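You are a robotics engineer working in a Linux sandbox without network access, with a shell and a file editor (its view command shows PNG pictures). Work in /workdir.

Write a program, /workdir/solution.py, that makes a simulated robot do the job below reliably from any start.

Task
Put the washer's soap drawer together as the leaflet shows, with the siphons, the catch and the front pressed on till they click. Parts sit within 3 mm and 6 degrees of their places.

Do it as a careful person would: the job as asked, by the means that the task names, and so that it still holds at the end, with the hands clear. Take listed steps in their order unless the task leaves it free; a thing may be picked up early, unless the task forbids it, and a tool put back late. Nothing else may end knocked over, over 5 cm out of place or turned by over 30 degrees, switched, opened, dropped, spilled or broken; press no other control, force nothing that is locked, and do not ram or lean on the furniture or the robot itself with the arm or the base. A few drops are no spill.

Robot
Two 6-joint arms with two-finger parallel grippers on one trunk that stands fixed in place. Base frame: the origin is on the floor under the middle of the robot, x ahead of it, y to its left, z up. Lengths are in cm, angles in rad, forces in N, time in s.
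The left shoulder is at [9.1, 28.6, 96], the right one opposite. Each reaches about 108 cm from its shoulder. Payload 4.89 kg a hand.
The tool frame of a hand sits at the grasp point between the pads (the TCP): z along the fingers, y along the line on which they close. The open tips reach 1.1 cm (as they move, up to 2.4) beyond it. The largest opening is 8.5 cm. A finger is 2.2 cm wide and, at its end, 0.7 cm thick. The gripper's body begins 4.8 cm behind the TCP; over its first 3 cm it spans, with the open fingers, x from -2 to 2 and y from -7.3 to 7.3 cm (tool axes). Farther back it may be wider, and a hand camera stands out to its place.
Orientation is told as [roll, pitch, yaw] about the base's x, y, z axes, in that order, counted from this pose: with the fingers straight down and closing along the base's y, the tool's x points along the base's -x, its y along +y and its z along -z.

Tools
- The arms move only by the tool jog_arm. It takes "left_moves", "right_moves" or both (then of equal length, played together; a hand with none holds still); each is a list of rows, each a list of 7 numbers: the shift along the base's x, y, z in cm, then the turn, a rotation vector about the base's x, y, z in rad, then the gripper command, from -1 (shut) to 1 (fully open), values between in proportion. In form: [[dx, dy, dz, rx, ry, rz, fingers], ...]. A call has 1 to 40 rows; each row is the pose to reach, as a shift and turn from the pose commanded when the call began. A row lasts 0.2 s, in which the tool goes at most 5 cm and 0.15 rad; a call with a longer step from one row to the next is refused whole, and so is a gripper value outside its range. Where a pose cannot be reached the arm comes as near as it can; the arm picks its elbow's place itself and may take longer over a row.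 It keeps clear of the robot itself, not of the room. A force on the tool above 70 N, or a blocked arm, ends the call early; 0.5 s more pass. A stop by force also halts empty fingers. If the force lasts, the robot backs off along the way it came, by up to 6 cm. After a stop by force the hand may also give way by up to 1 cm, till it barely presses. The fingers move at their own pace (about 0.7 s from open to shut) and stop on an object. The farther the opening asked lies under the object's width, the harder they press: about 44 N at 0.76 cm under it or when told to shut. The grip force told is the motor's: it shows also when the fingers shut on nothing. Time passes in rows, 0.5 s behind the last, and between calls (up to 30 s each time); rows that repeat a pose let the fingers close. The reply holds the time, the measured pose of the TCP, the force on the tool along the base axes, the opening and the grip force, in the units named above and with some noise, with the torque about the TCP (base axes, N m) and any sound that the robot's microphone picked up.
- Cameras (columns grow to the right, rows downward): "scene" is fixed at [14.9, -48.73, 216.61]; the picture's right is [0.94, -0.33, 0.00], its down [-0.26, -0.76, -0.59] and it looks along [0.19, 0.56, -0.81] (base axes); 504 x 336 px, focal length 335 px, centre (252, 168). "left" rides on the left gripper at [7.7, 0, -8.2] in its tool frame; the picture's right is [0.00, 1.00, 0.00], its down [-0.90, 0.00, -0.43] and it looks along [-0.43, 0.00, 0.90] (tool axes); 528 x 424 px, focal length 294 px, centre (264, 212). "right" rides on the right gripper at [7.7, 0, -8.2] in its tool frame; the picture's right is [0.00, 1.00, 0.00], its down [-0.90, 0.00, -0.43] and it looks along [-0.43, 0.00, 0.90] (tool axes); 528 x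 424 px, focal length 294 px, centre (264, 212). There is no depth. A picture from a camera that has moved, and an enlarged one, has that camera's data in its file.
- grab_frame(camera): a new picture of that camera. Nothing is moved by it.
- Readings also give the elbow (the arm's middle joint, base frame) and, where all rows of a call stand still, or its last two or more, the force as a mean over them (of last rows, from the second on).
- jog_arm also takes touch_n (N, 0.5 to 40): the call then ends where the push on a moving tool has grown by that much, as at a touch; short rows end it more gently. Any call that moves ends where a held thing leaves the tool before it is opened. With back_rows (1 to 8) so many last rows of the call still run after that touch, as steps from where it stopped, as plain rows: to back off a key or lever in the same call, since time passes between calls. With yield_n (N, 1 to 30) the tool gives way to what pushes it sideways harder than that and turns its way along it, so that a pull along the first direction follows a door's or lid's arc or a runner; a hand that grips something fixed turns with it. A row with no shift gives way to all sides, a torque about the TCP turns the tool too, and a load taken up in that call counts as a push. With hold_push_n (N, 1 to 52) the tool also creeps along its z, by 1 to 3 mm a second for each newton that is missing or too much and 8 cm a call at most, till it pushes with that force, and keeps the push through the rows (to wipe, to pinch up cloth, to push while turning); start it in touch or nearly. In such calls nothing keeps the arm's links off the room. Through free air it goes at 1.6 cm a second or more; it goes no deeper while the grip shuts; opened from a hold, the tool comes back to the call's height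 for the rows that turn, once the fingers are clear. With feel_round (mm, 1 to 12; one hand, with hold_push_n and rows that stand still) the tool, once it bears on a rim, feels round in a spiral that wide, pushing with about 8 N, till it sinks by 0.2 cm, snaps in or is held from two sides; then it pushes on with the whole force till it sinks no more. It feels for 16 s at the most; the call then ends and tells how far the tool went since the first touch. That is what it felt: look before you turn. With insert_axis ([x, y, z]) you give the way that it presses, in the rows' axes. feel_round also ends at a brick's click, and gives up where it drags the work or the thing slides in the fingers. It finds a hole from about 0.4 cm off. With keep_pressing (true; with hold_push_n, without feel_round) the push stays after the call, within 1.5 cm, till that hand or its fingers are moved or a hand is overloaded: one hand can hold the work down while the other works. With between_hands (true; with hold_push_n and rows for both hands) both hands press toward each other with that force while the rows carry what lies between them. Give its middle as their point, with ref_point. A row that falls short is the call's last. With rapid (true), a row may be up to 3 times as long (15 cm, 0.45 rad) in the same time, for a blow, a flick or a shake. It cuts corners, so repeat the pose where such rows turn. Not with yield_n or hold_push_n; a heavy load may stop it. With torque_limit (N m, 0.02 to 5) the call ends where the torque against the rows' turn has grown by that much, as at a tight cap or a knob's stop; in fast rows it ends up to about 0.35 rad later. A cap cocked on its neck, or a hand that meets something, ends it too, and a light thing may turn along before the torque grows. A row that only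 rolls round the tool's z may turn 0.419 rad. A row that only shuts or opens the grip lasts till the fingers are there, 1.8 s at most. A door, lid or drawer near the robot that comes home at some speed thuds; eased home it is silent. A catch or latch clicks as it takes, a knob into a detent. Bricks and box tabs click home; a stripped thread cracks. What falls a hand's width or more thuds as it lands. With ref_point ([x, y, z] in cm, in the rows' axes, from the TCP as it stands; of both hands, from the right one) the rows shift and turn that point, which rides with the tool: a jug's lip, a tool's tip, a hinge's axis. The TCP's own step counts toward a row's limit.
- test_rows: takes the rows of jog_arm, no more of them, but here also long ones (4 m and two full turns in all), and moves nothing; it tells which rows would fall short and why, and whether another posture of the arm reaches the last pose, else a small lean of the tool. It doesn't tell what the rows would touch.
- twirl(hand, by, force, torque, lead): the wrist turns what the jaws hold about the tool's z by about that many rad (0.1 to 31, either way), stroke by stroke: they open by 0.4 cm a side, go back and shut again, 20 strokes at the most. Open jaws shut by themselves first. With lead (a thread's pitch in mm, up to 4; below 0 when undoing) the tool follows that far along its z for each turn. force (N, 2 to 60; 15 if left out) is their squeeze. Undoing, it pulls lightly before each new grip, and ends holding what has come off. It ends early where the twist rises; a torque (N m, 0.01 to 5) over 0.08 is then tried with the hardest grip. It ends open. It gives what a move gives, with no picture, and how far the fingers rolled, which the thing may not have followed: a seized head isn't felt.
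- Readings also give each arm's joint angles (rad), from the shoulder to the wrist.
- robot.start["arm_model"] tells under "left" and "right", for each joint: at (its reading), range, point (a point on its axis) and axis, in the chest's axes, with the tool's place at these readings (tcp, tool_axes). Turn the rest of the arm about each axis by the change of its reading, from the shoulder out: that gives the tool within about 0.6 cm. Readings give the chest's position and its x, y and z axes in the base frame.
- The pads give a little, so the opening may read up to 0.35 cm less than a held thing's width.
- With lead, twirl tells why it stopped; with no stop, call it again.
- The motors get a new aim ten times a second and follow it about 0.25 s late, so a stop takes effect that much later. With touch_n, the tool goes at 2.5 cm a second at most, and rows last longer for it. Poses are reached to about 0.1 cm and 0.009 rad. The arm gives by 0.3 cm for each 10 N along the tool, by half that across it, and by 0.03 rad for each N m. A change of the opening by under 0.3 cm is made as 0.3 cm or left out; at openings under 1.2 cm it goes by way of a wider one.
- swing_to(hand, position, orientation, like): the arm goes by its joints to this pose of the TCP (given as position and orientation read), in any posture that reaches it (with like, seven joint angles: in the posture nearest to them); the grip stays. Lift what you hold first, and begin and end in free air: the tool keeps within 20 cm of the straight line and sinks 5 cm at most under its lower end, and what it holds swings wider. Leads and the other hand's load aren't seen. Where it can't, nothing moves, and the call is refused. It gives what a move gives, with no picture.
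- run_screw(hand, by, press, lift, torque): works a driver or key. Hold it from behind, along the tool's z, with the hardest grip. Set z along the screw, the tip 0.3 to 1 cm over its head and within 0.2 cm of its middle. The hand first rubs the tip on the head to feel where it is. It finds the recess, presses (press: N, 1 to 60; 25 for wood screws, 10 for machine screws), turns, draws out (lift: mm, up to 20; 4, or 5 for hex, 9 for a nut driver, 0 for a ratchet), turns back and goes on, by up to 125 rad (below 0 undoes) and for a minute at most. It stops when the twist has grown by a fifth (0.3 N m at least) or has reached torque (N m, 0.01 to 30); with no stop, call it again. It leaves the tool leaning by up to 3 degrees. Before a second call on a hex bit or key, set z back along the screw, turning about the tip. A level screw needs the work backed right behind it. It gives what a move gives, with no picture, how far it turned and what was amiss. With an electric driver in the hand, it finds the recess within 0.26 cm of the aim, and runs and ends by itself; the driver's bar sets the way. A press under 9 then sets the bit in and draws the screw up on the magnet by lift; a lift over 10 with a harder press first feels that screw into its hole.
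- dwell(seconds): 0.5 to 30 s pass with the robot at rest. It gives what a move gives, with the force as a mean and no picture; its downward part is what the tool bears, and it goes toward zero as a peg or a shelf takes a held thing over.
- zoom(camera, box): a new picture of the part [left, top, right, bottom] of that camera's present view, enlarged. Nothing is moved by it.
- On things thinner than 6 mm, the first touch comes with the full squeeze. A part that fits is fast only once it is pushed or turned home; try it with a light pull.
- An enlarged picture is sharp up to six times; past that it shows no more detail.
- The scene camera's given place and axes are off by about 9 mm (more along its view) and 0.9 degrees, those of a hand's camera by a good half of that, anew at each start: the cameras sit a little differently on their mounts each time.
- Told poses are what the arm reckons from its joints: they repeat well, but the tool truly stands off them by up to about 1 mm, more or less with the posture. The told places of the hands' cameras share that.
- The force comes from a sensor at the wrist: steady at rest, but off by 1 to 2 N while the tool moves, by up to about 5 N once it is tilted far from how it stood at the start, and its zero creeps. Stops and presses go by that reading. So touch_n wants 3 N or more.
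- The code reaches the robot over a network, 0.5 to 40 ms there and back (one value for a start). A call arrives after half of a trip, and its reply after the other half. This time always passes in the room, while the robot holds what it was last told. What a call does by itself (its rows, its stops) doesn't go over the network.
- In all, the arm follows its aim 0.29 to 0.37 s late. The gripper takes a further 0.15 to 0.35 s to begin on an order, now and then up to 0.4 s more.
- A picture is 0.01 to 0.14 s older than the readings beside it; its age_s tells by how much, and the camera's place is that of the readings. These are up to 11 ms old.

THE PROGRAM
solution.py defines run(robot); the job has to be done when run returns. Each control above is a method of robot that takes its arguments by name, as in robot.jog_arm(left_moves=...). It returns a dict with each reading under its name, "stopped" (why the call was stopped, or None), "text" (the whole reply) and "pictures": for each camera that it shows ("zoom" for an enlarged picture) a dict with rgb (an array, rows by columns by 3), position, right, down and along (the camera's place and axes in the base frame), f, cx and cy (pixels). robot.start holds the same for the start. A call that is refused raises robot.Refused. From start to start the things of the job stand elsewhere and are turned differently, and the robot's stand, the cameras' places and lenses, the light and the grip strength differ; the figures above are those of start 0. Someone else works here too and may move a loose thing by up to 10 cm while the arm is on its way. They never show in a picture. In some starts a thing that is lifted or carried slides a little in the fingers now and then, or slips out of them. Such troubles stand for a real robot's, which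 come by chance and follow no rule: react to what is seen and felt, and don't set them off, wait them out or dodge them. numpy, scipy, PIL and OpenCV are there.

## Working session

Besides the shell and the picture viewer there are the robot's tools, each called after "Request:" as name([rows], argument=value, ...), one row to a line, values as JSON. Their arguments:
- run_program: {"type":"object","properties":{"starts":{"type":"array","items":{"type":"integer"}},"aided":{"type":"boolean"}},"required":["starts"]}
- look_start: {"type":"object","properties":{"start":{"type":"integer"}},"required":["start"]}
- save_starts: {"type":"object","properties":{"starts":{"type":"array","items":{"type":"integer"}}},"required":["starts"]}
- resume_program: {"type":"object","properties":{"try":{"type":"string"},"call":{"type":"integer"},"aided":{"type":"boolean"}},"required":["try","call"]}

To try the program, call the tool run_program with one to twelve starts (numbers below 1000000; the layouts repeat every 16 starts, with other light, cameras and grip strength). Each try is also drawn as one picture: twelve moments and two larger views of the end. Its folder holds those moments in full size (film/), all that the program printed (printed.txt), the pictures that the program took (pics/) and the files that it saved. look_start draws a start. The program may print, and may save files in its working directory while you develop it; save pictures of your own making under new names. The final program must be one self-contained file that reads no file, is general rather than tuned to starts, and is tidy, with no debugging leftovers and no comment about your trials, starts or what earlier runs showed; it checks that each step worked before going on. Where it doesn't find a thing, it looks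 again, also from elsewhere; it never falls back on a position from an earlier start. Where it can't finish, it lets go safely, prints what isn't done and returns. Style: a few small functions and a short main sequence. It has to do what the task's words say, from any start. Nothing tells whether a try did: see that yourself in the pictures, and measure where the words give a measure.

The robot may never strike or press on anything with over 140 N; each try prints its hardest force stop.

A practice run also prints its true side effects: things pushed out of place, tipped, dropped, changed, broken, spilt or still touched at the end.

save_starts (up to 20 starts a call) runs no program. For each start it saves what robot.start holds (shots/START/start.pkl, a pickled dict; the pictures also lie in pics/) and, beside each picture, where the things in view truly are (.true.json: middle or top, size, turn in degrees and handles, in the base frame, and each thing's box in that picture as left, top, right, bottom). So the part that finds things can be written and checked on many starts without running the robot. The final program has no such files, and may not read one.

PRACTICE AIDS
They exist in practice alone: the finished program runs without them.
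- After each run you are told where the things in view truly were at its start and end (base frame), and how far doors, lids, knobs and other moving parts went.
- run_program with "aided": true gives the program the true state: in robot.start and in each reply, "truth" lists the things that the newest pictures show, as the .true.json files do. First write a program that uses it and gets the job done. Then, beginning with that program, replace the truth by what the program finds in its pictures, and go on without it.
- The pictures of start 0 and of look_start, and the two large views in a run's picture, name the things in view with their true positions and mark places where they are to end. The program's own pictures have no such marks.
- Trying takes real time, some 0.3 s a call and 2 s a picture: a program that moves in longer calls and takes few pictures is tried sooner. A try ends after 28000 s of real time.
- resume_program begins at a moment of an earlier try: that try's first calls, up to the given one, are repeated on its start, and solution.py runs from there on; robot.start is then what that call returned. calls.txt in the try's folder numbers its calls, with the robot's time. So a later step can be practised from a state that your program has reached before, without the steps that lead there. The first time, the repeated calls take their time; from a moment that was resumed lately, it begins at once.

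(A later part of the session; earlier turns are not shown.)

```bash
cd /workdir; python3 dev/sum.py runs/021_* | sed 's/ exFAIL[0-9]*//g; s/ NOPLAN NOPLAN/ NP2/g; s/ the [a-z]* [a-z]* cannot be gripped as it lies/ CANT/' | cut -c1-190 | awk '{k=substr($2,1,5)} /CANT|nowhere|not reach/{if(c[k]++>0) next} /^==/{delete c} {print}'
```

```text
== runs/021_start77
tub 1449/410/69 | gre 307/0/98 | blu 234/0/96 | tea 110/-72/62 (9.8s) | ora 246/-256/76 | gri 514/33/99 | cat 376/131/98 | fro 906/764/83 | tra 905/903/68 | tra 862/768/70 | 
88 green : p0,0,13>0,0,-19 c0.00 t97 t98 t59 DROP ex98@74,21,75 up1.0,0.0,-0.1 tt93
149 green : NOPLAN p4,0,69>5,0,-90 c0.60 t97 t97 t00 SETDOWN ex99@60,21,75 up1.0,-0.0,-0.1 tt93
190 green : NOPLAN p0,-37,0>0,56,22 c0.30 t96 t92 t86 SETDOWN ex00@57,11,77 up-0.0,-0.0,1.0 tt0
229 green : p0,0,-20>0,0,-20 c0.00 t97 t94 t96 | L98(-0.04,-0.02,-0) T71 L98(+0.07,-0.08,-1) T53 i 20 30*snap T52 ck75[0.02,-0.05,0.02]
273 blue s: p0,0,23>0,0,-20 c0.00 t98 t00 t73 DROP ex98@67,47,77 up0.0,-0.0,1.0 tt0
319 blue s: p0,0,23>0,0,-20 c0.00 t97 t99 t74 | L95(+0.02,-0.05,-0) T82 L86(+0.09,-0.11,-1) T83 i 20 30*snap T74 ck92[0.03,-0.03,0.04]
362 teal b: p0,0,-17>0,0,-20 c0.30 t85 t00 t00 DROP ex88@78,33,76 up-0.0,1.0,0.1 tt87
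406 teal b: NP2 !!408 advance CANT ex84@78,33,76 up-0.0,-1.0,0.0 tt87
538 orange: p0,0,-17>0,0,-20 c0.30 t99 t99 t98 DROP ex86@81,52,75 up0.9,-0.1,0.3 tt72
582 orange: p-4,-38,66>0,34,70 c0.70 t94 t57 t88 | L00(+0.00,+0.08,-0) T54 L00(-0.09,+0.15,+1) T70 i 8 T75 ck00[-0.03,0.06,-0.07]
624 grille: p0,0,86>0,0,70 c0.00 t00 t00 t00 DROP ex95@68,-13,75 up0.0,-0.0,1.0 tt0
679 grille: p0,0,82>0,0,70 c0.00 t99 t97 t99 | L00(-0.05,+0.01,+0) T83 L98(+0.01,-0.00,+0) T75 i 8 T95 ck92[0.02,0.02,-0.03]
725 catch: p0,0,86>0,0,70 c0.00 t93 t94 t97 DROP ex98@64,-10,75 up-0.3,0.0,-0.9 tt161
768 catch: NOPLAN p0,8,-75>0,4,45 c0.45 t00 t99 t00 SETDOWN ex99@56,3,75 up-0.3,0.0,-0.9 tt161
812 catch: NOPLAN p0,8,45>0,4,-23 c0.45 t99 t00 t00 SETDOWN ex99@57,15,74 up-0.3,-0.0,-0.9 tt161
849 catch: NOPLAN p0,8,-22>0,4,-23 c0.45 t00 t99 t99 SETDOWN ex00@56,5,74 up-0.3,-0.0,-0.9 tt161
889 catch: NOPLAN p0,-3,-22>0,-7,-23 c0.45 t00 t99 t99 SETDOWN ex99@58,16,74 up-0.3,-0.0,-0.9 tt161
930 catch: NOPLAN p0,8,-23>0,4,-23 c1.15 t00 t99 t99 SETDOWN ex99@56,6,75 up-0.3,0.0,-0.9 tt161
966 catch: NOPLAN p0,-3,-22>0,-7,-23 c0.45 t99 t99 t99 SETDOWN
991 front: p0,0,-94>0,0,-20 c0.00 t96 t97 t94 DROP ex76@69,-27,76 up-1.0,-0.0,-0.3 tt108
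102 front: NOPLAN p-22,43,67>0,-45,67 c1.95 t87 t87 t85 SETDOWN ex81@98,-46,82 up-0.0,-1.0,-0.0 tt90
106 front: NOPLAN p0,-56,-30>0,34,-113 c0.00 t88 t77 t75 SETDOWN !!108 set_down the right arm does not reach SETDOWN ex86@98,-46,82 up-0.0,-1.0,-0.0 tt90
== runs/021_start78
tub 3334/2317/91 | gre 292/0/96 | blu 239/0/98 | tea 180/-127/69 (10.7s) | ora 229/-303/75 | gri 512/0/98 | cat 376/148/98 | fro 1183/899/96 | tra 847/828/67 | tra 466/444/60 | 
90 green : TUB p0,0,92>0,0,92 c0.00 T94 T97 T98 p0,0,0>0,0,-20 c0.00 t79 t80 t55 DROP ex82@81,24,76 up1.0,0.0,0.2 tt81
182 green : NOPLAN p-1,47,-85>0,-34,0 c0.30 t88 t90 t84 SETDOWN ex99@69,20,76 up-0.0,0.0,1.0 tt0
225 green : p0,0,-10>0,0,-20 c0.00 t94 t92 t94 | L89(+0.09,-0.09,-1) T91 L92(+0.01,-0.01,-0) T89 i 20 30*snap T85 ck54[-0.00,-0.04,-0.01]
268 blue s: p0,0,1>0,0,-21 c0.00 t60 t99 t54 DROP ex97@85,35,75 up1.0,-0.0,-0.1 tt94
322 blue s: NOPLAN p0,-4,142>0,-5,-23 c0.30 t92 t93 t89 SETDOWN ex00@69,19,74 up1.0,0.0,-0.0 tt94
369 blue s: NOPLAN p0,-36,-23>0,56,0 c0.75 t99 t95 t90 SETDOWN ex00@69,30,76 up0.0,-0.0,1.0 tt0
412 blue s: p0,0,3>0,0,-21 c0.00 t97 t96 t94 | L97(+0.06,-0.08,-1) T96 L00(+0.02,-0.02,-0) T95 i 20 30*snap T92 ck75[-0.01,-0.05,0.07]
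456 teal b: p0,0,-7>0,0,2 c0.30 t86 t00 t00 DROP ex71@84,27,77 up-0.0,-0.0,-1.0 tt180
497 teal b: NP2 !!501 advance CANT ex71@84,27,77 up-0.0,-0.0,-1.0 tt180
711 orange: p0,0,-7>0,0,2 c0.30 t95 t99 t00 DROP*thud, thud, thud, thud !!803 find the teal baffle is nowhere to be seen !!879 find the teal baffle is nowhere to be seen !!954 find the teal 
124 grille: p0,0,-13>0,0,2 c0.30 t99 t00 t00 DROP ex98@82,-28,76 up-0.0,0.0,1.0 tt0
129 grille: p0,0,-7>0,0,2 c0.30 t99 t00 t99 | L00(+0.06,-0.06,-1) T94 L00(+0.00,+0.00,-0) T93 i 8 T97 ck00[0.06,-0.01,-0.02]
133 catch: p0,0,77>0,0,92 c0.00 t93 t95 t94 DROP ex99@77,-38,75 up-0.3,-0.0,-0.9 tt161
137 catch: NOPLAN p0,6,-88>0,4,22 c0.45 t95 t99 t88 SETDOWN ex00@70,-21,75 up-0.3,0.0,-0.9 tt161
142 catch: NOPLAN p0,-3,23>0,-7,0 c0.45 t00 t99 t99 SETDOWN ex00@69,-31,75 up-0.3,-0.0,-0.9 tt161
146 catch: NOPLAN p0,-3,0>0,-7,22 c0.45 t99 t99 t00 SETDOWN ex00@70,-22,75 up-0.3,-0.0,-0.9 tt161
150 catch: NOPLAN p1,8,23>0,4,0 c0.45 t99 t00 t00 SETDOWN ex00@69,-31,75 up-0.3,0.0,-0.9 tt161
154 catch: NOPLAN p-1,-3,0>0,-7,22 c1.15 t99 t00 t00 SETDOWN ex99@70,-23,75 up-0.3,-0.0,-0.9 tt161
158 catch: NOPLAN p1,8,23>0,4,0 c0.45 t00 t99 t00 SETDOWN
160 front: p0,0,-103>0,0,2 c0.00 t97 t97 t93 DROP ex83@84,-33,76 up-0.9,0.0,-0.3 tt108
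164 front: NOPLAN p-26,42,60>0,-45,90 c2.20 t89 t88 t83 SETDOWN ex76@70,-22,83 up0.0,-1.0,-0.0 tt90
168 front: NOPLAN p0,0,0>0,0,0 c0.30 t93 t93 t91 SETDOWN ex80@67,-16,83 up0.0,-1.0,-0.0 tt90
173 front: NOPLAN p0,-34,-1>0,56,-23 c0.00 t93 t82 t88 SETDOWN*thud, thud !!191 find the front is nowhere to be seen !!208 find the front is nowhere to be seen !!224 find the front is nowher
```

```bash
cd /workdir; ls; ls dev; wc -l dev/[a-g]_*.py; cat dev/build.sh
```

```text
dev
pics
runs
shots
solution.py
start0
a_geom.py
b_things.py
base.py
build.sh
c_vision.py
cal005.pkl
cheat.py
collect.py
d_hand.py
drop.py
e_bench.py
edit.py
f_plan.py
fitdims.py
g_steps.py
hook.py
look.py
m1.py
m2.py
m3.py
m4.py
m5.py
m6.py
m7.py
meas.py
mont.py
quick.py
rect.py
sol.py
sum.py
t1.py
t2.py
t3.py
t4.py
t5.py
t6.py
t7.py
t8.py
t9.py
tr.py
u1.py
u2.py
util.py
v1.py
v2.py
v3.py
v4.py
v5.py
v6.py
  152 dev/a_geom.py
  136 dev/b_things.py
  198 dev/c_vision.py
  156 dev/d_hand.py
  170 dev/e_bench.py
   96 dev/f_plan.py
  237 dev/g_steps.py
 1145 total
#!/bin/bash
# usage: build.sh [dev]  -> solution.py ; dev appends debug hooks
cd /workdir
cat dev/[a-h]_*.py > dev/sol.py
cp dev/sol.py solution.py
for h in "$@"; do cat dev/$h.py >> solution.py; done
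```

```bash
cd /workdir/dev; cat a_geom.py b_things.py
```

```text
"""Puts a washer's soap drawer together as its leaflet shows.

Every thing is known by its shape and colour. The hand cameras find it, and the edges of
its shape are fitted to enlarged pictures: on the table, in the fingers and in the tub.
Lengths are in cm, angles in rad; a pose is a 4 x 4 matrix.
"""
import re
from collections import namedtuple
from dataclasses import dataclass
from functools import lru_cache
from itertools import product

import cv2
import numpy as np
from numpy.linalg import inv, norm
from scipy.spatial import ConvexHull
from scipy.spatial.transform import Rotation

X, Y, Z = np.eye(3)


class Trouble(Exception):
    """A step did not work; the text says why."""


# ---------------------------------------------------------------- poses and shapes

def pose(position=(0, 0, 0), turn=(0, 0, 0)):
    """A pose from a position and a rotation vector or matrix."""
    result = np.eye(4)
    result[:3, 3] = position
    result[:3, :3] = turn if np.ndim(turn) == 2 else Rotation.from_rotvec(turn).as_matrix()
    return result


def place(frame, points):
    return np.asarray(points, float) @ frame[:3, :3].T + frame[:3, 3]


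def raised(frame, height):
    return pose(height * Z) @ frame


def spun(frame, count):
    """A pose, turned about its own z in so many equal steps."""
    return frame @ np.array([pose(turn=2 * np.pi * k / count * Z) for k in range(count)])


def turn_of(frame):
    return Rotation.from_matrix(frame[:3, :3]).as_rotvec()


def wrap(angle):
    return (angle + np.pi) % (2 * np.pi) - np.pi


def unit(vectors):
    return vectors / np.maximum(norm(vectors, axis=-1, keepdims=True), 1e-9)


def dot(a, b):
    return (a * b).sum(-1)


def gap(a, b):
    """Distance and angle between two poses."""
    return norm(a[:3, 3] - b[:3, 3]), norm(turn_of(inv(a) @ b))


def box(xs, ys, zs, rounding=0.0):
    spans = [(min(s) + rounding, max(s) - rounding) for s in (xs, ys, zs)]
    return np.array(list(product(*spans))), rounding


def prism(outline, axis, ends, rounding=0.0):
    """A convex outline, drawn out along an axis (0 for x, 1 for y), and thickened by `rounding`."""
    corners = [np.insert(np.array(p, float), axis, e) for p in outline for e in ends]
    return np.array(corners), rounding


def lathe(profile, x=0.0, y=0.0):
    ring = np.exp(2j * np.pi * np.arange(32) / 32)
    return np.array([(x + r * p.real, y + r * p.imag, z) for r, z in profile for p in ring]), 0.0


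class Shape:
    """A union of convex blocks, each given as its corners and the radius of its edges."""

    def __init__(self, blocks, spacing=0.12):
        self.corners = np.vstack([c + r * np.sign(c - c.mean(0)) for c, r in blocks])
        self.middle = (self.corners.min(0) + self.corners.max(0)) / 2
        self.radius = norm(self.corners - self.middle, axis=1).max()
        self.faces, samples = [], []
        for corners, rounding in blocks:
            hull = ConvexHull(corners)
            faces = hull.equations
            self.faces.append(np.unique(faces.round(5), axis=0) - [0, 0, 0, 0.7 * rounding])
            for (i, k), j in np.ndenumerate(hull.neighbors):
                if j > i and faces[i, :3] @ faces[j, :3] < 0.9999:
                    a, b = corners[np.delete(hull.simplices[i], k)]
                    count = max(1, int(norm(b - a) / spacing))
                    rest = np.r_[unit(b - a), faces[i, :3], faces[j, :3], rounding]
                    samples += [np.r_[a + (b - a) * (n + 0.5) / count, rest] for n in range(count)]
        self.samples = np.array(samples)

    def resting(self, up, yaw, spot):
        """The pose in which the shape lies on a spot, with its direction `up` on top."""
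        where = pose(turn=yaw * Z) @ pose(turn=Rotation.align_vectors(Z, up)[0].as_matrix())
        where[:3, 3] = spot - place(where, self.middle)
        return raised(where, spot[2] - place(where, self.corners)[:, 2].min())

    def meets(self, other, frame, margin):
        """Whether another shape, at a pose in this one's frame, comes within a margin of it."""
        if norm(place(frame, other.middle) - self.middle) > self.radius + other.radius:
            return False
        return (self.holds(place(frame, other.samples[:, :3]), margin).any()
                or other.holds(place(inv(frame), self.samples[:, :3]), margin).any())

    def holds(self, points, margin=0.0):
        """Which points lie inside the shape, or within a margin of it."""
        return np.any([(points @ f[:, :3].T + f[:, 3] < margin).all(1) for f in self.faces], 0)

    def hides(self, eye, points, beyond=1.0, margin=0.0):
        """Which lines of sight, drawn out to `beyond` times their length, meet the shape."""
        hidden = np.zeros(len(points), bool)
        for f in self.faces:
            slope = f[:, :3] @ (points - eye).T + 1e-12
            at = (margin - f[:, :3] @ eye - f[:, 3])[:, None] / slope
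            enter = np.where(slope < 0, at, 0).max(0)
            hidden |= enter < np.where(slope > 0, at, beyond).min(0).clip(max=beyond)
        return hidden

    def edges(self, eye, up, outline_only, stride=1):
        """The edge points that an eye sees, the way across each edge (off the shape, or off
        its upper face) and whether that way leaves a face that looks up."""
        point, along, one, other, rounding = np.split(self.samples[::stride], [3, 6, 9, 12], axis=1)
        swap = (one @ up < other @ up)[:, None]
        upper, lower = np.where(swap, other, one), np.where(swap, one, other)
        sees_upper, sees_lower = dot(upper, point - eye) < 0, dot(lower, point - eye) < 0
        contour = (sees_upper != sees_lower)[:, None]
        across = unit(np.cross(along, point - eye))
        across *= np.sign(dot(across, np.where(contour, upper, -upper) + lower))[:, None]
        outward = np.where(contour, across, unit(upper + lower))
        point = point + outward * rounding
        keep = contour[:, 0].copy()
        if not outline_only:
            keep |= sees_upper & sees_lower & (dot(upper, lower) < 0.8) & (rounding[:, 0] < 0.3)
            for way in (upper - lower, lower - upper):   # where two blocks join there is no edge
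                keep[keep] = ~self.holds((point + 0.1 * way)[keep], 0.0)
        beyond = 4.0 if outline_only else 1.0
        keep[keep] = ~self.hides(eye, (point + 0.03 * outward)[keep], beyond)
        return point[keep], across[keep], (sees_upper & (upper @ up > 0.8))[keep]


# ---------------------------------------------------------------- the things of the job

def both(block, axis=1):
    """A block and its mirror image."""
    return [block, (block[0] * (1 - 2 * np.eye(3)[axis]), block[1])]


def tub_shape():
    """Origin under the middle of the rim, x toward the end that takes the front."""
    blocks = [box((-12, 12), (-7.35, 7.35), (0, 0.4)),
              lathe([(0.6, 0.4), (0.6, 3.5), (0.46, 3.65)], -7, 4.8),
              lathe([(0.45, 0.4), (0.45, 3.5), (0.31, 3.65)], -2.5, 0),
              box((-11, -8.4), (-1.4, 1.4), (0.4, 3.7)),
              box((-10.3, -9.1), (-0.4, 0.4), (3.7, 4.95)),
              box((12.39, 12.79), (-4.5, 4.5), (0, 3.96))]
    blocks += both(box((11.7, 12), (-7.35, 7.35), (0, RIM), 0.05), axis=0)
    for y in (2.4, 7.2):
        blocks += both(box((-12, 12), (y - 0.15, y + 0.15), (0, RIM), 0.05))
    return Shape(blocks, spacing=0.3)


class FingerMarks:
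    """The lines on the wide-open fingertips along which a lighter area meets the black."""
    middle = np.zeros(3)
    LINES = [((1.1, 4.41, -2.4), (1.1, 4.41, 0.3), -Y), ((1.1, 4.925, -2.4), (1.1, 4.925, 0.1), Y),
             ((-1.1, 4.26, -2.2), (-1.1, 4.26, 0.3), X), ((-0.4, 4.26, 1.12), (0.4, 4.26, 1.12), -Z),
             ((1.1, 4.5, -2.62), (1.1, 4.85, -2.62), -Z)]

    def edges(self, eye, up, outline_only):
        points, across = [], []
        for (a, b, darker), side in product(np.array(self.LINES), ([1, 1, 1], [1, -1, 1])):
            line = np.linspace(a, b, 12) * side
            normal = unit(np.cross((b - a) * side, line - eye))
            points += list(line)
            across += list(normal * np.sign(normal @ (darker * side))[:, None])
        return np.array(points), np.array(across), np.ones(len(points), bool)


RIM = 4.9
PLATE = Shape([box((-0.15, 0.15), (-2.19, 2.19), (0, 4.4)),
               box((-0.6, 0.6), (-1.4, 1.4), (4.2, 5.8), 0.16)])
GRILLE = Shape([box((-2.95, 2.95), (-2.19, 2.19), (0, 0.4)),
                box((-1.4, 1.4), (-0.6, 0.6), (0.2, 2.6), 0.16)])
CATCH = Shape([box((-2.43, -0.13), (-0.95, 0.95), (0, 1.6)),
               prism([(-0.2, 0.08), (2.35, 0.08), (2.35, 0.62), (-0.2, 1.32)], 1, (-0.87, 0.87), 0.08)])
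FRONT = Shape([box((-0.7, 0.6), (-8.5, 8.5), (0, 6.8), 0.05),
               box((-1.55, -0.6), (-8.5, 8.5), (4.95, 6.8), 0.05),
               *both(box((-1.55, -0.6), (3.55, 8.5), (0, 6.8), 0.05)),
               box((0, 1.6), (-4.5, 4.5), (2.9, 3.9), 0.42)], spacing=0.2)
TRAY = Shape([*both(box((10.6, 11), (-10.8, 10.8), (0, 1.4), 0.14), axis=0),
              *both(box((-9.8, 9.8), (11.6, 12), (0, 1.4), 0.14))], spacing=0.3)
RACK = Shape([box((-0.65, 0.65), (-2.5, 2.5), (0, 1.4))], spacing=0.3)
GUIDES = Shape([box((x - 0.6, x + 0.6), (y - 0.55, y + 0.55), (0.4, 4.6))
                for x, y in ((2, 2.4), (2, 7.2), (-3, -2.4), (-3, -7.2))])   # the plates' ribs
LEAFLET = Shape([prism([(13, 0), (60, 0), (60, 28), (28, 28)], 1, (-26, 26))], spacing=1.0)

# Where the pads may close on a thing: a point, the line through it along which they close,
# the width there, and how far the fingertips should reach past the point.
Pinch = namedtuple("Pinch", "point axis width bite")


@dataclass(eq=False)
class Thing:
    name: str
    shape: Shape
    colour: tuple = None     # hue, its tolerance (degrees), least saturation; None if white
    spins: int = 1           # in how many turns about its z it is the same
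    pinches: tuple = ()
    rests: tuple = ()        # the ways up in which it can be set down, in groups, the best first
    seat: np.ndarray = None  # its pose in the tub
    entry: float = 0.0       # how far above the seat it first meets the tub
    top: tuple = None        # where it is pressed
    clicks: bool = False


def siphon(name, tube, colour, x, y):
    shape = Shape([lathe([(tube, 0.3), (tube, 5.2), (tube - 0.2, 5.4)]),
                   lathe([(tube + 0.4, 0), (tube + 0.4, 0.15), (tube, 0.4)])])
    pinches = [Pinch((0, 0, 4), Y, 2 * tube, 1.2), Pinch((0, 0, 2.2), Y, 2 * tube, 0.6),
               Pinch((0, 0, 2.7), Z, 5.4, 0.6)]
    return Thing(name, shape, colour, 32, pinches, [[Z], [(1, 0, -0.08)]],
                 pose((x, y, 0.4)), 3.25, (0, 0, 5.4), True)


def plate(name, colour, x, y):
    pinches = [Pinch((0, 0, 5.3), Y, 2.8, 0.6), Pinch((0, 0, 5.3), X, 1.2, 0.6),
               Pinch((0, 0, 3), Y, 4.38, 0.6), Pinch((0, 0, 1), Y, 4.38, 0.6)]
    return Thing(name, PLATE, colour, 2, pinches, [[(1, 0, 0.1)]],
                 pose((x, y, 0.4)), 4.5, (0, 0, 5.8))


FINGERS = Thing("fingers", FingerMarks())
TUB = Thing("tub", tub_shape(), pinches=[
    *(Pinch((x, y, 4.2), Y, 0.3, 0.9) for x, y in product((3, -8, 8), (-7.2, 7.2))),
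    *(Pinch((-11.85, y, 4.2), X, 0.3, 0.9) for y in (-4.8, 4.8))])
PARTS = [
    siphon("green siphon", 0.95, (125, 22, 0.27), -7, 4.8),
    siphon("blue siphon", 0.8, (222, 14, 0.3), -2.5, 0),
    plate("teal baffle", (177, 18, 0.35), 2, 4.8),
    plate("orange gate", (25, 13, 0.5), -3, -4.8),
    Thing("grille", GRILLE, (264, 25, 0.12), 2,
          [Pinch((0, 0, 1.8), Y, 1.2, 0.9), Pinch((0, 0, 1.8), X, 2.8, 0.6),
           Pinch((0, 0, 0.2), X, 5.9, 0.6), Pinch((0, 0, 0.2), Y, 4.38, 0.6)],
          [[Z], [(0, 0.4, 1), (0.4, 0, 1)], [(0, 0.81, -0.59), (0.82, 0, -0.58)], [-Z]],
          pose((8.7, 0, 3.5)), 1.4, (0, 0, 2.6)),
    Thing("catch", CATCH, (352, 23, 0.08), 1,
          [Pinch((-1.28, 0, 1.2), Y, 1.9, 0.6), Pinch((0, 0, 0.5), X, 4.86, 0.6)],
          [[Z], [Y, -Y], [-Z, (-0.26, 0, -0.97), X]],
          pose((-8.42, 0, 3.7)), 1.35, (-1.28, 0, 1.6), True),
    Thing("front", FRONT, None, 1,
          [Pinch((-0.48, -0.8, 6.1), X, 2.15, 0.9),
           *(Pinch((-0.48, y, z), X, 2.15, 0.6) for y, z in product((-7, 7), (1.4, 5.4))),
           *(Pinch((-0.48, y, 3.4), Z, 6.8, 0.6) for y in (-6.5, 6.5))],
          [[Z], [Y, -Y], [X, (-1, 0, 0.3), (-1, 0, -0.3), -Z]],
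          pose((13.62, 0, 0)), RIM, (-0.48, 0, 6.8), True),
]


def tip_depth(width):
    """How far the fingertips reach beyond the TCP at an opening."""
    return np.sqrt(5.75 ** 2 - (width / 2 - 0.55) ** 2) - 3.3


@lru_cache(maxsize=None)
def gripper_shape(width, whole=False):
    """Pads, fingers and linkage in the tool frame; the whole has palm, wrist and camera too."""
    y, z = width / 2, tip_depth(width)
    finger = [(y + 0.7, z - 0.5), (y + 1.2, z - 1.1), (y + 1.6, z - 3.8), (y + 0.1, z - 3.8)]
    links = [(y + 0.1, z - 3.9), (y + 1.8, z - 3.6), (y + 3.1, z - 5.3), (6.5, -9), (0.6, -8)]
    blocks = (both(box((-1.1, 1.1), (y, y + 0.75), (z - 3.75, z)))
              + both(prism(finger, 0, (-0.9, 0.9))) + both(prism(links, 0, (-1.9, 1.9))))
    body = [box((-3.8, 3.8), (-4.3, 4.3), (-18, -7.6)), box((-6, 6), (-6, 6), (-30, -18)),
            box((5, 10.3), (-2.5, 2.5), (-11, -7))]
    return Shape(blocks + body * whole, spacing=0.5)
```

```bash
cd /workdir/dev; cat c_vision.py d_hand.py
```

```text
# ---------------------------------------------------------------- seeing

CELL = 0.3
Fit = namedtuple("Fit", "pose support count")


class View:
    """A picture, the pose of its camera, and the shapes known to stand in its way."""

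    def __init__(self, picture, camera, blockers=()):
        self.rgb = cv2.GaussianBlur(picture["rgb"].astype(np.float32), (0, 0), 0.6)
        self.hsv = cv2.cvtColor(self.rgb, cv2.COLOR_RGB2HSV)
        self.camera, self.eye, self.blockers = camera, camera[:3, 3], list(blockers)
        self.f, self.centre = picture["f"], np.array([picture["cx"], picture["cy"]]) - 0.5
        self.size = np.array(self.rgb.shape[1::-1])

    def pixels(self, points):
        seen = place(inv(self.camera), points)
        return self.f * seen[..., :2] / np.maximum(seen[..., 2:], 0.1) + self.centre

    def point_at(self, pixel, height):
        ray = np.insert((pixel - self.centre) / self.f, 2, 1, axis=-1) @ self.camera[:3, :3].T
        return self.eye + ray * (height - self.eye[2]) / np.minimum(ray[..., 2:], -1e-3)

    def read(self, image, points):
        """An image's values at a 2-D array of points; NaN outside the picture."""
        return cv2.remap(image, self.pixels(points).astype(np.float32), None, cv2.INTER_LINEAR,
                         borderValue=(np.nan,) * 4)

    def shows(self, points, beyond=1.0):
        """Which points lie in the picture with no known shape before them (or `beyond` them)."""
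        pixels = self.pixels(points)
        shown = ((pixels > 5) & (pixels < self.size - 5)).all(1)
        for shape, frame in self.blockers:
            back = inv(frame)
            shown[shown] = ~shape.hides(place(back, self.eye), place(back, points[shown]),
                                        beyond, 0.1)
        return shown


def likeness(hsv, colour):
    """How well pixels match a part's colour, from 0 to 1. In glare a colour turns paler, and
    toward yellow, cyan or magenta."""
    hue, tolerance, saturation = colour
    glare = 0.3 * ((hsv[..., 2] - 235) / 15).clip(0, 1)
    drift = glare * np.clip(60 - hue % 120, -20, 40)
    off = abs((hsv[..., 0] - hue - drift + 180) % 360 - 180) - abs(drift)
    return (((tolerance - off) / 6 + 0.5).clip(0, 1) * (hsv[..., 2] > 20)
            * ((hsv[..., 1] - saturation * (1 - glare)) / 0.2).clip(0, 1))


def trace(view, points, across, falling, colour, reach):
    """Seeks the edge across each point. Gives its distance and its weight, 0 if none is seen.

    A coloured part's edge must lead out of its colour, a `falling` one into the darker."""
    step = np.maximum(norm(points - view.eye, axis=1) / view.f, reach / 12)
    count = int(np.clip(reach / step.mean(), 3, 12))
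    ticks = np.arange(-count - 4, count + 5)
    rgb = view.read(view.rgb, points[:, None] + (step[:, None] * across)[:, None] * ticks[:, None])
    change = rgb[:, 2:-4] - rgb[:, 4:-2]
    if colour:
        inside = likeness(cv2.cvtColor(np.nan_to_num(rgb), cv2.COLOR_RGB2HSV), colour)
        strength, gate = norm(change, axis=2), (1.5 * (inside[:, :-6] - inside[:, 6:])).clip(0, 1)
    else:
        strength, gate = np.where(falling[:, None], change.mean(2), abs(change.mean(2))), 1.0
    strength, gate = np.nan_to_num([strength.clip(0), gate * np.ones_like(strength)])
    before, here, after = strength[:, :-2], strength[:, 1:-1], strength[:, 2:]
    merit = np.sqrt(here) * gate[:, 1:-1] * (here >= before) * (here > after)
    best = np.arange(len(points)), (merit * np.exp(-(ticks[4:-4] / count) ** 2)).argmax(1)
    shift = (after - before)[best] / np.maximum(2 * (2 * here - before - after)[best], 1e-6)
    weight = ((merit[best] ** 2 - 3) / 12).clip(0, 1)
    return (ticks[4:-4][best[1]] + shift.clip(-1, 1)) * step, weight


def refine(thing, guess, views, doubt, reaches=(0.6, 0.4, 0.25, 0.15, 0.1)):
    """Fits a thing's edges to the views, near a guess that is good to `doubt` (shifts and turns
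    about the thing's own axes). Gives the pose, the share of its edge points that were seen
    and how many there were."""
    middle, change, where = thing.shape.middle, np.zeros(6), guess
    prior = np.diag(1 / np.square([*doubt[:5], 1e-4 if thing.spins > 2 else doubt[5]]))
    for reach in reaches:
        rows, misses, weights, slack = [], [], [], []
        for view in views:
            points, across, falling = thing.shape.edges(
                place(inv(where), view.eye), where[2, :3], bool(thing.colour))
            shown = view.shows(place(where, points))
            if shown.sum() < 12:
                continue
            points, across = points[shown], across[shown]
            miss, weight = trace(view, place(where, points), across @ where[:3, :3].T,
                                 falling[shown], thing.colour, reach)
            rows += list(np.c_[across, np.cross(points - middle, across)])
            misses, weights = np.r_[misses, miss], np.r_[weights, weight]
            slack = np.r_[slack, 0.02 + 0.6 * norm(place(where, points) - view.eye, axis=1) / view.f]
        if not rows:
            return Fit(guess, 0.0, 0)
        rows, step = np.array(rows), np.zeros(6)
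        for scale in reach * np.array([1, 0.6, 0.4, 0.25, 0.15, 0.15]):
            trust = weights / (1 + ((misses - rows @ step) / scale) ** 2) ** 2
            trust *= 30 / len(rows) / (0.1 * reach) ** 2
            step = np.linalg.solve(rows.T * trust @ rows + prior,
                                   rows.T * trust @ misses - prior @ change)
        change += step
        where = guess @ pose(middle + change[:3], change[3:]) @ pose(-middle)
    return Fit(where, np.mean((weights > 0.3) & (abs(misses - rows @ step) < slack)), len(rows))


def grid(ticks):
    """A level square of points."""
    return np.stack(np.meshgrid(ticks, ticks, 0, indexing="ij"), -1)[:, :, 0]


def slope_maps(view, thing, centre, half):
    """Lays a view flat round a centre. Tells for 16 directions where the thing may end that way."""
    image = 100 * likeness(view.hsv, thing.colour) if thing.colour else view.rgb.mean(2)
    ticks = np.arange(-2 * half, 2 * half + 1) * CELL / 2
    points = centre + grid(ticks)
    flat = view.read(image.astype(np.float32), points)
    flat[~view.shows(points.reshape(-1, 3), 1 if thing.colour else 4).reshape(flat.shape)] = np.nan
    flat = cv2.GaussianBlur(flat, (0, 0), 0.8)
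    along_x, along_y = np.nan_to_num(np.gradient(flat))
    maps = []
    for angle in np.arange(16) * np.pi / 8:
        fall = -along_x * np.cos(angle) - along_y * np.sin(angle)
        aside = abs(along_x * np.sin(angle) - along_y * np.cos(angle))
        near = cv2.dilate(((fall - 1.5 * aside) / 8).clip(0, 1).astype(np.float32), np.ones((3, 3)))
        maps.append(cv2.GaussianBlur(near, (0, 0), 1.2)[::2, ::2])
    return [maps[k] - (maps[k - 4] + maps[k - 12]) / 2 for k in range(16)]


def guesses(thing, view, ups, spot, span, count):
    """The poses that match best, of a thing that lies within `span` of a spot and on its level,
    with one of `ups` on top."""
    shape, found, levels, floor = thing.shape, [], {}, spot[2]
    rim, half = int(1.6 * shape.radius / CELL), int(span / CELL)
    for up, yaw in product(ups, np.arange(0, 2 * np.pi, 0.6 / shape.radius)):
        where = shape.resting(up, yaw, spot)
        points, across, falling = shape.edges(place(inv(where), view.eye), where[2, :3],
                                              bool(thing.colour), 2 if thing.colour else 3)
        keep = np.flatnonzero(falling | bool(thing.colour) | (not falling.any()))
        keep = keep[::len(keep) // 80 + 1]
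        points, beside = place(where, points[keep]), place(where, (points + 0.1 * across)[keep])
        level = floor + round(2 * (np.median(points[:, 2]) - floor)) / 2
        if level not in levels:
            levels[level] = slope_maps(view, thing, np.r_[spot[:2], level], half + rim)
        points, beside = [view.point_at(view.pixels(p), level) for p in (points, beside)]
        ways = np.rint(np.arctan2(*(beside - points).T[1::-1]) * 8 / np.pi).astype(int)
        cells = (np.rint((points - spot)[:, :2] / CELL).astype(int) + rim).clip(0, 2 * rim)
        score = sum(levels[level][way][i:i + 2 * half + 1, j:j + 2 * half + 1]
                    for way, (i, j) in zip(ways, cells)) / len(ways)
        where[:2, 3] += (np.array(np.unravel_index(score.argmax(), score.shape)) - half) * CELL
        found.append((score.max(), where))
    best = []
    for _, where in sorted(found, key=lambda entry: -entry[0]):
        if len(best) < count and all(gap(where, b)[0] > 3 or gap(where, b)[1] > 0.4 for b in best):
            best.append(where)
    return best


def weigh(thing, where, views):
    """The evidence for a pose: the edge points seen, less those missed. Also the share seen."""
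    fits = [refine(thing, where, [view], [0.3] * 3 + [0.01] * 3, (0.25, 0.15, 0.1)) for view in views]
    seen = sum(fit.support * fit.count for fit in fits)
    count = max(sum(fit.count for fit in fits), 40 * thing.shape.radius)
    return 2 * seen - count, seen / count


def blobs(thing, view, height):
    """The middles of the patches that have a part's colour and size, the largest first."""
    mask = (likeness(view.hsv, thing.colour) > 0.5).astype(np.uint8)
    _, _, stats, middles = cv2.connectedComponentsWithStats(mask)
    spots = view.point_at(middles[1:], height)
    areas = stats[1:, cv2.CC_STAT_AREA] * (norm(spots - view.eye, axis=1) / view.f) ** 2
    return [spots[k] for k in np.argsort(-areas) if 0.7 < areas[k] < 60][:20]


class Room:
    """How far the points of the table are from anything that does not look like bare table."""
    HALF, STEP = 50, 0.5

    def __init__(self, view, tub, ignore_tub):
        self.points = tub[:3, 3] + grid(np.arange(-self.HALF, self.HALF, self.STEP))
        red, green, blue = np.log(view.read(cv2.medianBlur(view.rgb, 5), self.points) + 1).T
        tint = np.array([green - (red + blue) / 2, (red - blue) / 3, green / 12]).T
        covered = TUB.shape.hides(place(inv(tub), view.eye),
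                                  place(inv(tub), self.points.reshape(-1, 3)), margin=1.0)
        covered = covered.reshape(red.shape)
        beside_tub = (cv2.dilate(covered.astype(np.uint8), np.ones((17, 17))) > 0) & ~covered
        bare = norm(tint - np.nanmedian(tint[beside_tub], 0), axis=2) < 0.075
        bare = cv2.medianBlur(np.where(covered, ignore_tub, bare).astype(np.uint8), 5)
        self.clearance = cv2.distanceTransform(bare, cv2.DIST_L2, 5) * self.STEP

    def under(self, shape, where):
        """The least clearance under a shape."""
        cells = np.rint((place(where, shape.samples[:, :3]) - self.points[0, 0]) / self.STEP)
        return self.clearance[tuple(cells[:, :2].astype(int).clip(0, len(self.points) - 1).T)].min()


# ---------------------------------------------------------------- the arms

DOWN = np.diag([-1.0, 1.0, -1.0])   # the tool's axes at zero roll, pitch and yaw
OPEN = 8.52
ARM_LENGTH, WRIST_AHEAD, WRIST_ASIDE, WRIST_BACK = 81.6, 10.0, 13.4, 24.2


def tool_pose(position, angles):
    return pose(position, Rotation.from_euler("xyz", angles).as_matrix() @ DOWN)


def camera_pose(picture):
    axes = np.transpose([picture[key] for key in ("right", "down", "along")])
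    return pose(picture["position"], Rotation.from_matrix(axes).as_matrix())


def backed(tool, distance):
    return tool @ pose(-distance * Z)


class Hand:
    """An arm with its gripper and camera. `load` is the thing held, `grip` its pose in the tool."""

    def __init__(self, robot, side, sounds):
        start = robot.start
        self.robot, self.side, self.lens = robot, side, start["pictures"][side]
        self.base = np.add(start["chest position"], start["arm_model"][side]["point"][0])
        self.opening, self.load, self.grip, self.sounds = OPEN, None, None, sounds
        self.note(start)
        self.mount = self.told_mount = inv(self.tool) @ camera_pose(self.lens)

    def note(self, reply):
        self.tool = tool_pose(reply[self.side + "_position"], reply[self.side + "_orientation"])
        self.width = reply[self.side + "_grip_width"]
        self.sounds += re.findall("snap|pop", str(reply.get("heard")))

    def picture(self, points=None):
        """A new picture; if points are given, enlarged so that it just holds them."""
        if points is None:
            picture = self.robot.grab_frame(camera=self.side)["pictures"][self.side]
        else:
            view = View(self.lens, self.tool @ self.mount)
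            pixels = view.pixels(points).clip(0, view.size)
            half = view.size * np.clip((np.ptp(pixels, axis=0) / view.size).max(), 1 / 6, 0.99) / 2
            middle = ((pixels.min(0) + pixels.max(0)) / 2).clip(half, view.size - half)
            part = np.r_[middle - half, middle + half].tolist()
            picture = self.robot.zoom(camera=self.side, box=part)["pictures"]["zoom"]
        self.tool = camera_pose(picture) @ inv(self.told_mount)
        return picture

    def calibrate(self):
        """Finds from its wide-open fingers how the camera truly sits. Tells whether that worked."""
        views = [View(self.picture(), self.mount)]
        fits = [refine(FINGERS, pose(shift), views, [1] * 3 + [0.02] * 3, (0.4, 0.3, 0.2, 0.1))
                for shift in product((-0.9, -0.3, 0.3, 0.9), repeat=3)]
        best = refine(FINGERS, max(fits, key=lambda fit: fit.support).pose, views,
                      [1] * 3 + [0.02] * 3, (0.15, 0.1, 0.06, 0.04, 0.03))
        if best.support > 0.85:
            self.mount = inv(best.pose) @ self.mount
        return best.support > 0.85

    def wrist(self, tools):
        return tools[..., :3, 3] - WRIST_BACK * tools[..., :3, 2] - self.base

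    def bearing(self, tools):
        """The direction in which the arm points at these poses."""
        x, y, _ = np.moveaxis(self.wrist(tools), -1, 0)
        return np.arctan2(y, x) + np.sign(self.base[1]) * np.arcsin(WRIST_ASIDE / np.hypot(x, y))

    def spare(self, tools):
        """How much farther the arm could stretch at these poses."""
        angle = self.bearing(tools)
        normal = np.stack([-np.sin(angle), np.cos(angle), 0 * angle], -1)
        arm = self.wrist(tools) - WRIST_AHEAD * unit(np.cross(tools[..., :3, 2], normal))
        return ARM_LENGTH - norm(np.cross(arm, normal), axis=-1)

    def nearer(self, tool):
        """A pose in free air, drawn toward the robot till it is in reach."""
        while self.spare(tool) < 0.8:
            tool = pose(0.3 * unit((self.base - tool[:3, 3]) * (X + Y))) @ tool
        return tool

    def strain(self, tools, most_lean):
        """How awkward these poses are for the arm; infinite for those that it should not take."""
        lean, spare = np.arccos(-tools[..., 2, 2].clip(-1, 1)), self.spare(tools)
        twist = abs(wrap(np.arctan2(-tools[..., 0, 1], tools[..., 1, 1]) - self.bearing(tools)))
        across = -np.sign(self.base[1]) * (self.wrist(tools) + self.base)[..., 1]
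        able = ((lean < most_lean) & (abs(tools[..., 2, 1]) < 0.45) & (twist < 2.8)
                & (spare > 0.3) & (across < 24))
        return np.where(able, lean + 2 * lean ** 2 + 0.1 * twist ** 2 + (1.8 - spare).clip(0), np.inf)

    def path(self, start, goal, step=np.inf, turn=0.13):
        """Poses from one to another, turning the way round that the wrist allows."""
        ends = []
        for tool in (start, goal):
            roll, pitch, yaw = Rotation.from_matrix(tool[:3, :3] @ DOWN).as_euler("xyz")
            ends.append([*tool[:3, 3], roll, pitch,
                         self.bearing(tool) + wrap(yaw - self.bearing(tool))])
        count = int(max(gap(start, goal)[0] / step, norm(np.diff(ends, axis=0)[0, 3:]) / turn)) + 1
        return [tool_pose(v[:3], v[3:]) for v in np.linspace(*ends, count + 1)[1:]]

    def rows(self, tools):
        rows, turn = [], np.zeros(3)
        for tool in tools:
            short = turn_of(tool @ inv(self.tool))
            turn = min(short, short - 2 * np.pi * unit(short), key=lambda way: norm(way - turn))
            rows.append([*(tool - self.tool)[:3, 3], *turn, min(2 * self.opening / OPEN - 1, 1)])
        return {self.side + "_moves": np.array(rows).tolist()}

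    def reaches(self, *tools):
        """Whether the arm can go from here through these poses."""
        way = [t for a, b in zip((self.tool, *tools), tools) for t in self.path(a, b, turn=0.8)]
        return "fall short" not in self.robot.test_rows(**self.rows(way))["text"]

    def jog(self, tools, **options):
        """Plays poses as rows. Tells whether they ended early, as `options` may ask for."""
        reply = self.robot.jog_arm(**self.rows(tools), **options)
        self.note(reply)
        if self.load in PARTS and self.width < 0.6:
            name, self.load = self.load.name, None
            raise Trouble(f"the {name} slipped out of the fingers")
        if "out of reach" in reply["text"] and gap(self.tool, tools[-1])[0] > 0.5:
            raise Trouble(f"the {self.side} arm does not reach")
        if reply["stopped"] and not options:
            raise Trouble(reply["stopped"])
        return bool(reply["stopped"])

    def move(self, goal, step=3.0, **options):
        """Goes straight to a pose and comes to rest. Tells whether it touched on the way."""
        for _ in range(4):
            tools = self.path(self.tool, goal, step, 0.1) + [goal]
            touched = self.jog(tools[:28], **options)
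            if touched or len(tools) <= 28:
                return touched
        raise Trouble(f"the {self.side} arm does not get there")

    def settle(self, goal, point=(0, 0, 0)):
        """Goes to a pose nearby, minding most where a point of the tool's frame comes to lie."""
        self.move(goal, 0.8)
        for _ in range(6):
            miss = place(goal, point) - place(self.tool, point)
            if norm(miss[:2]) > 0.04:
                self.jog([pose(miss) @ self.tool] * 2)

    def fingers(self, opening):
        if abs(opening - self.opening) > 0.05:
            self.opening = opening
            self.jog([self.tool] * 2)

    def release(self):
        """Opens just enough to let go, and draws back."""
        self.load = None
        self.fingers(self.width + SLACK)
        self.move(self.nearer(backed(self.tool, 4)), 1.0)
```

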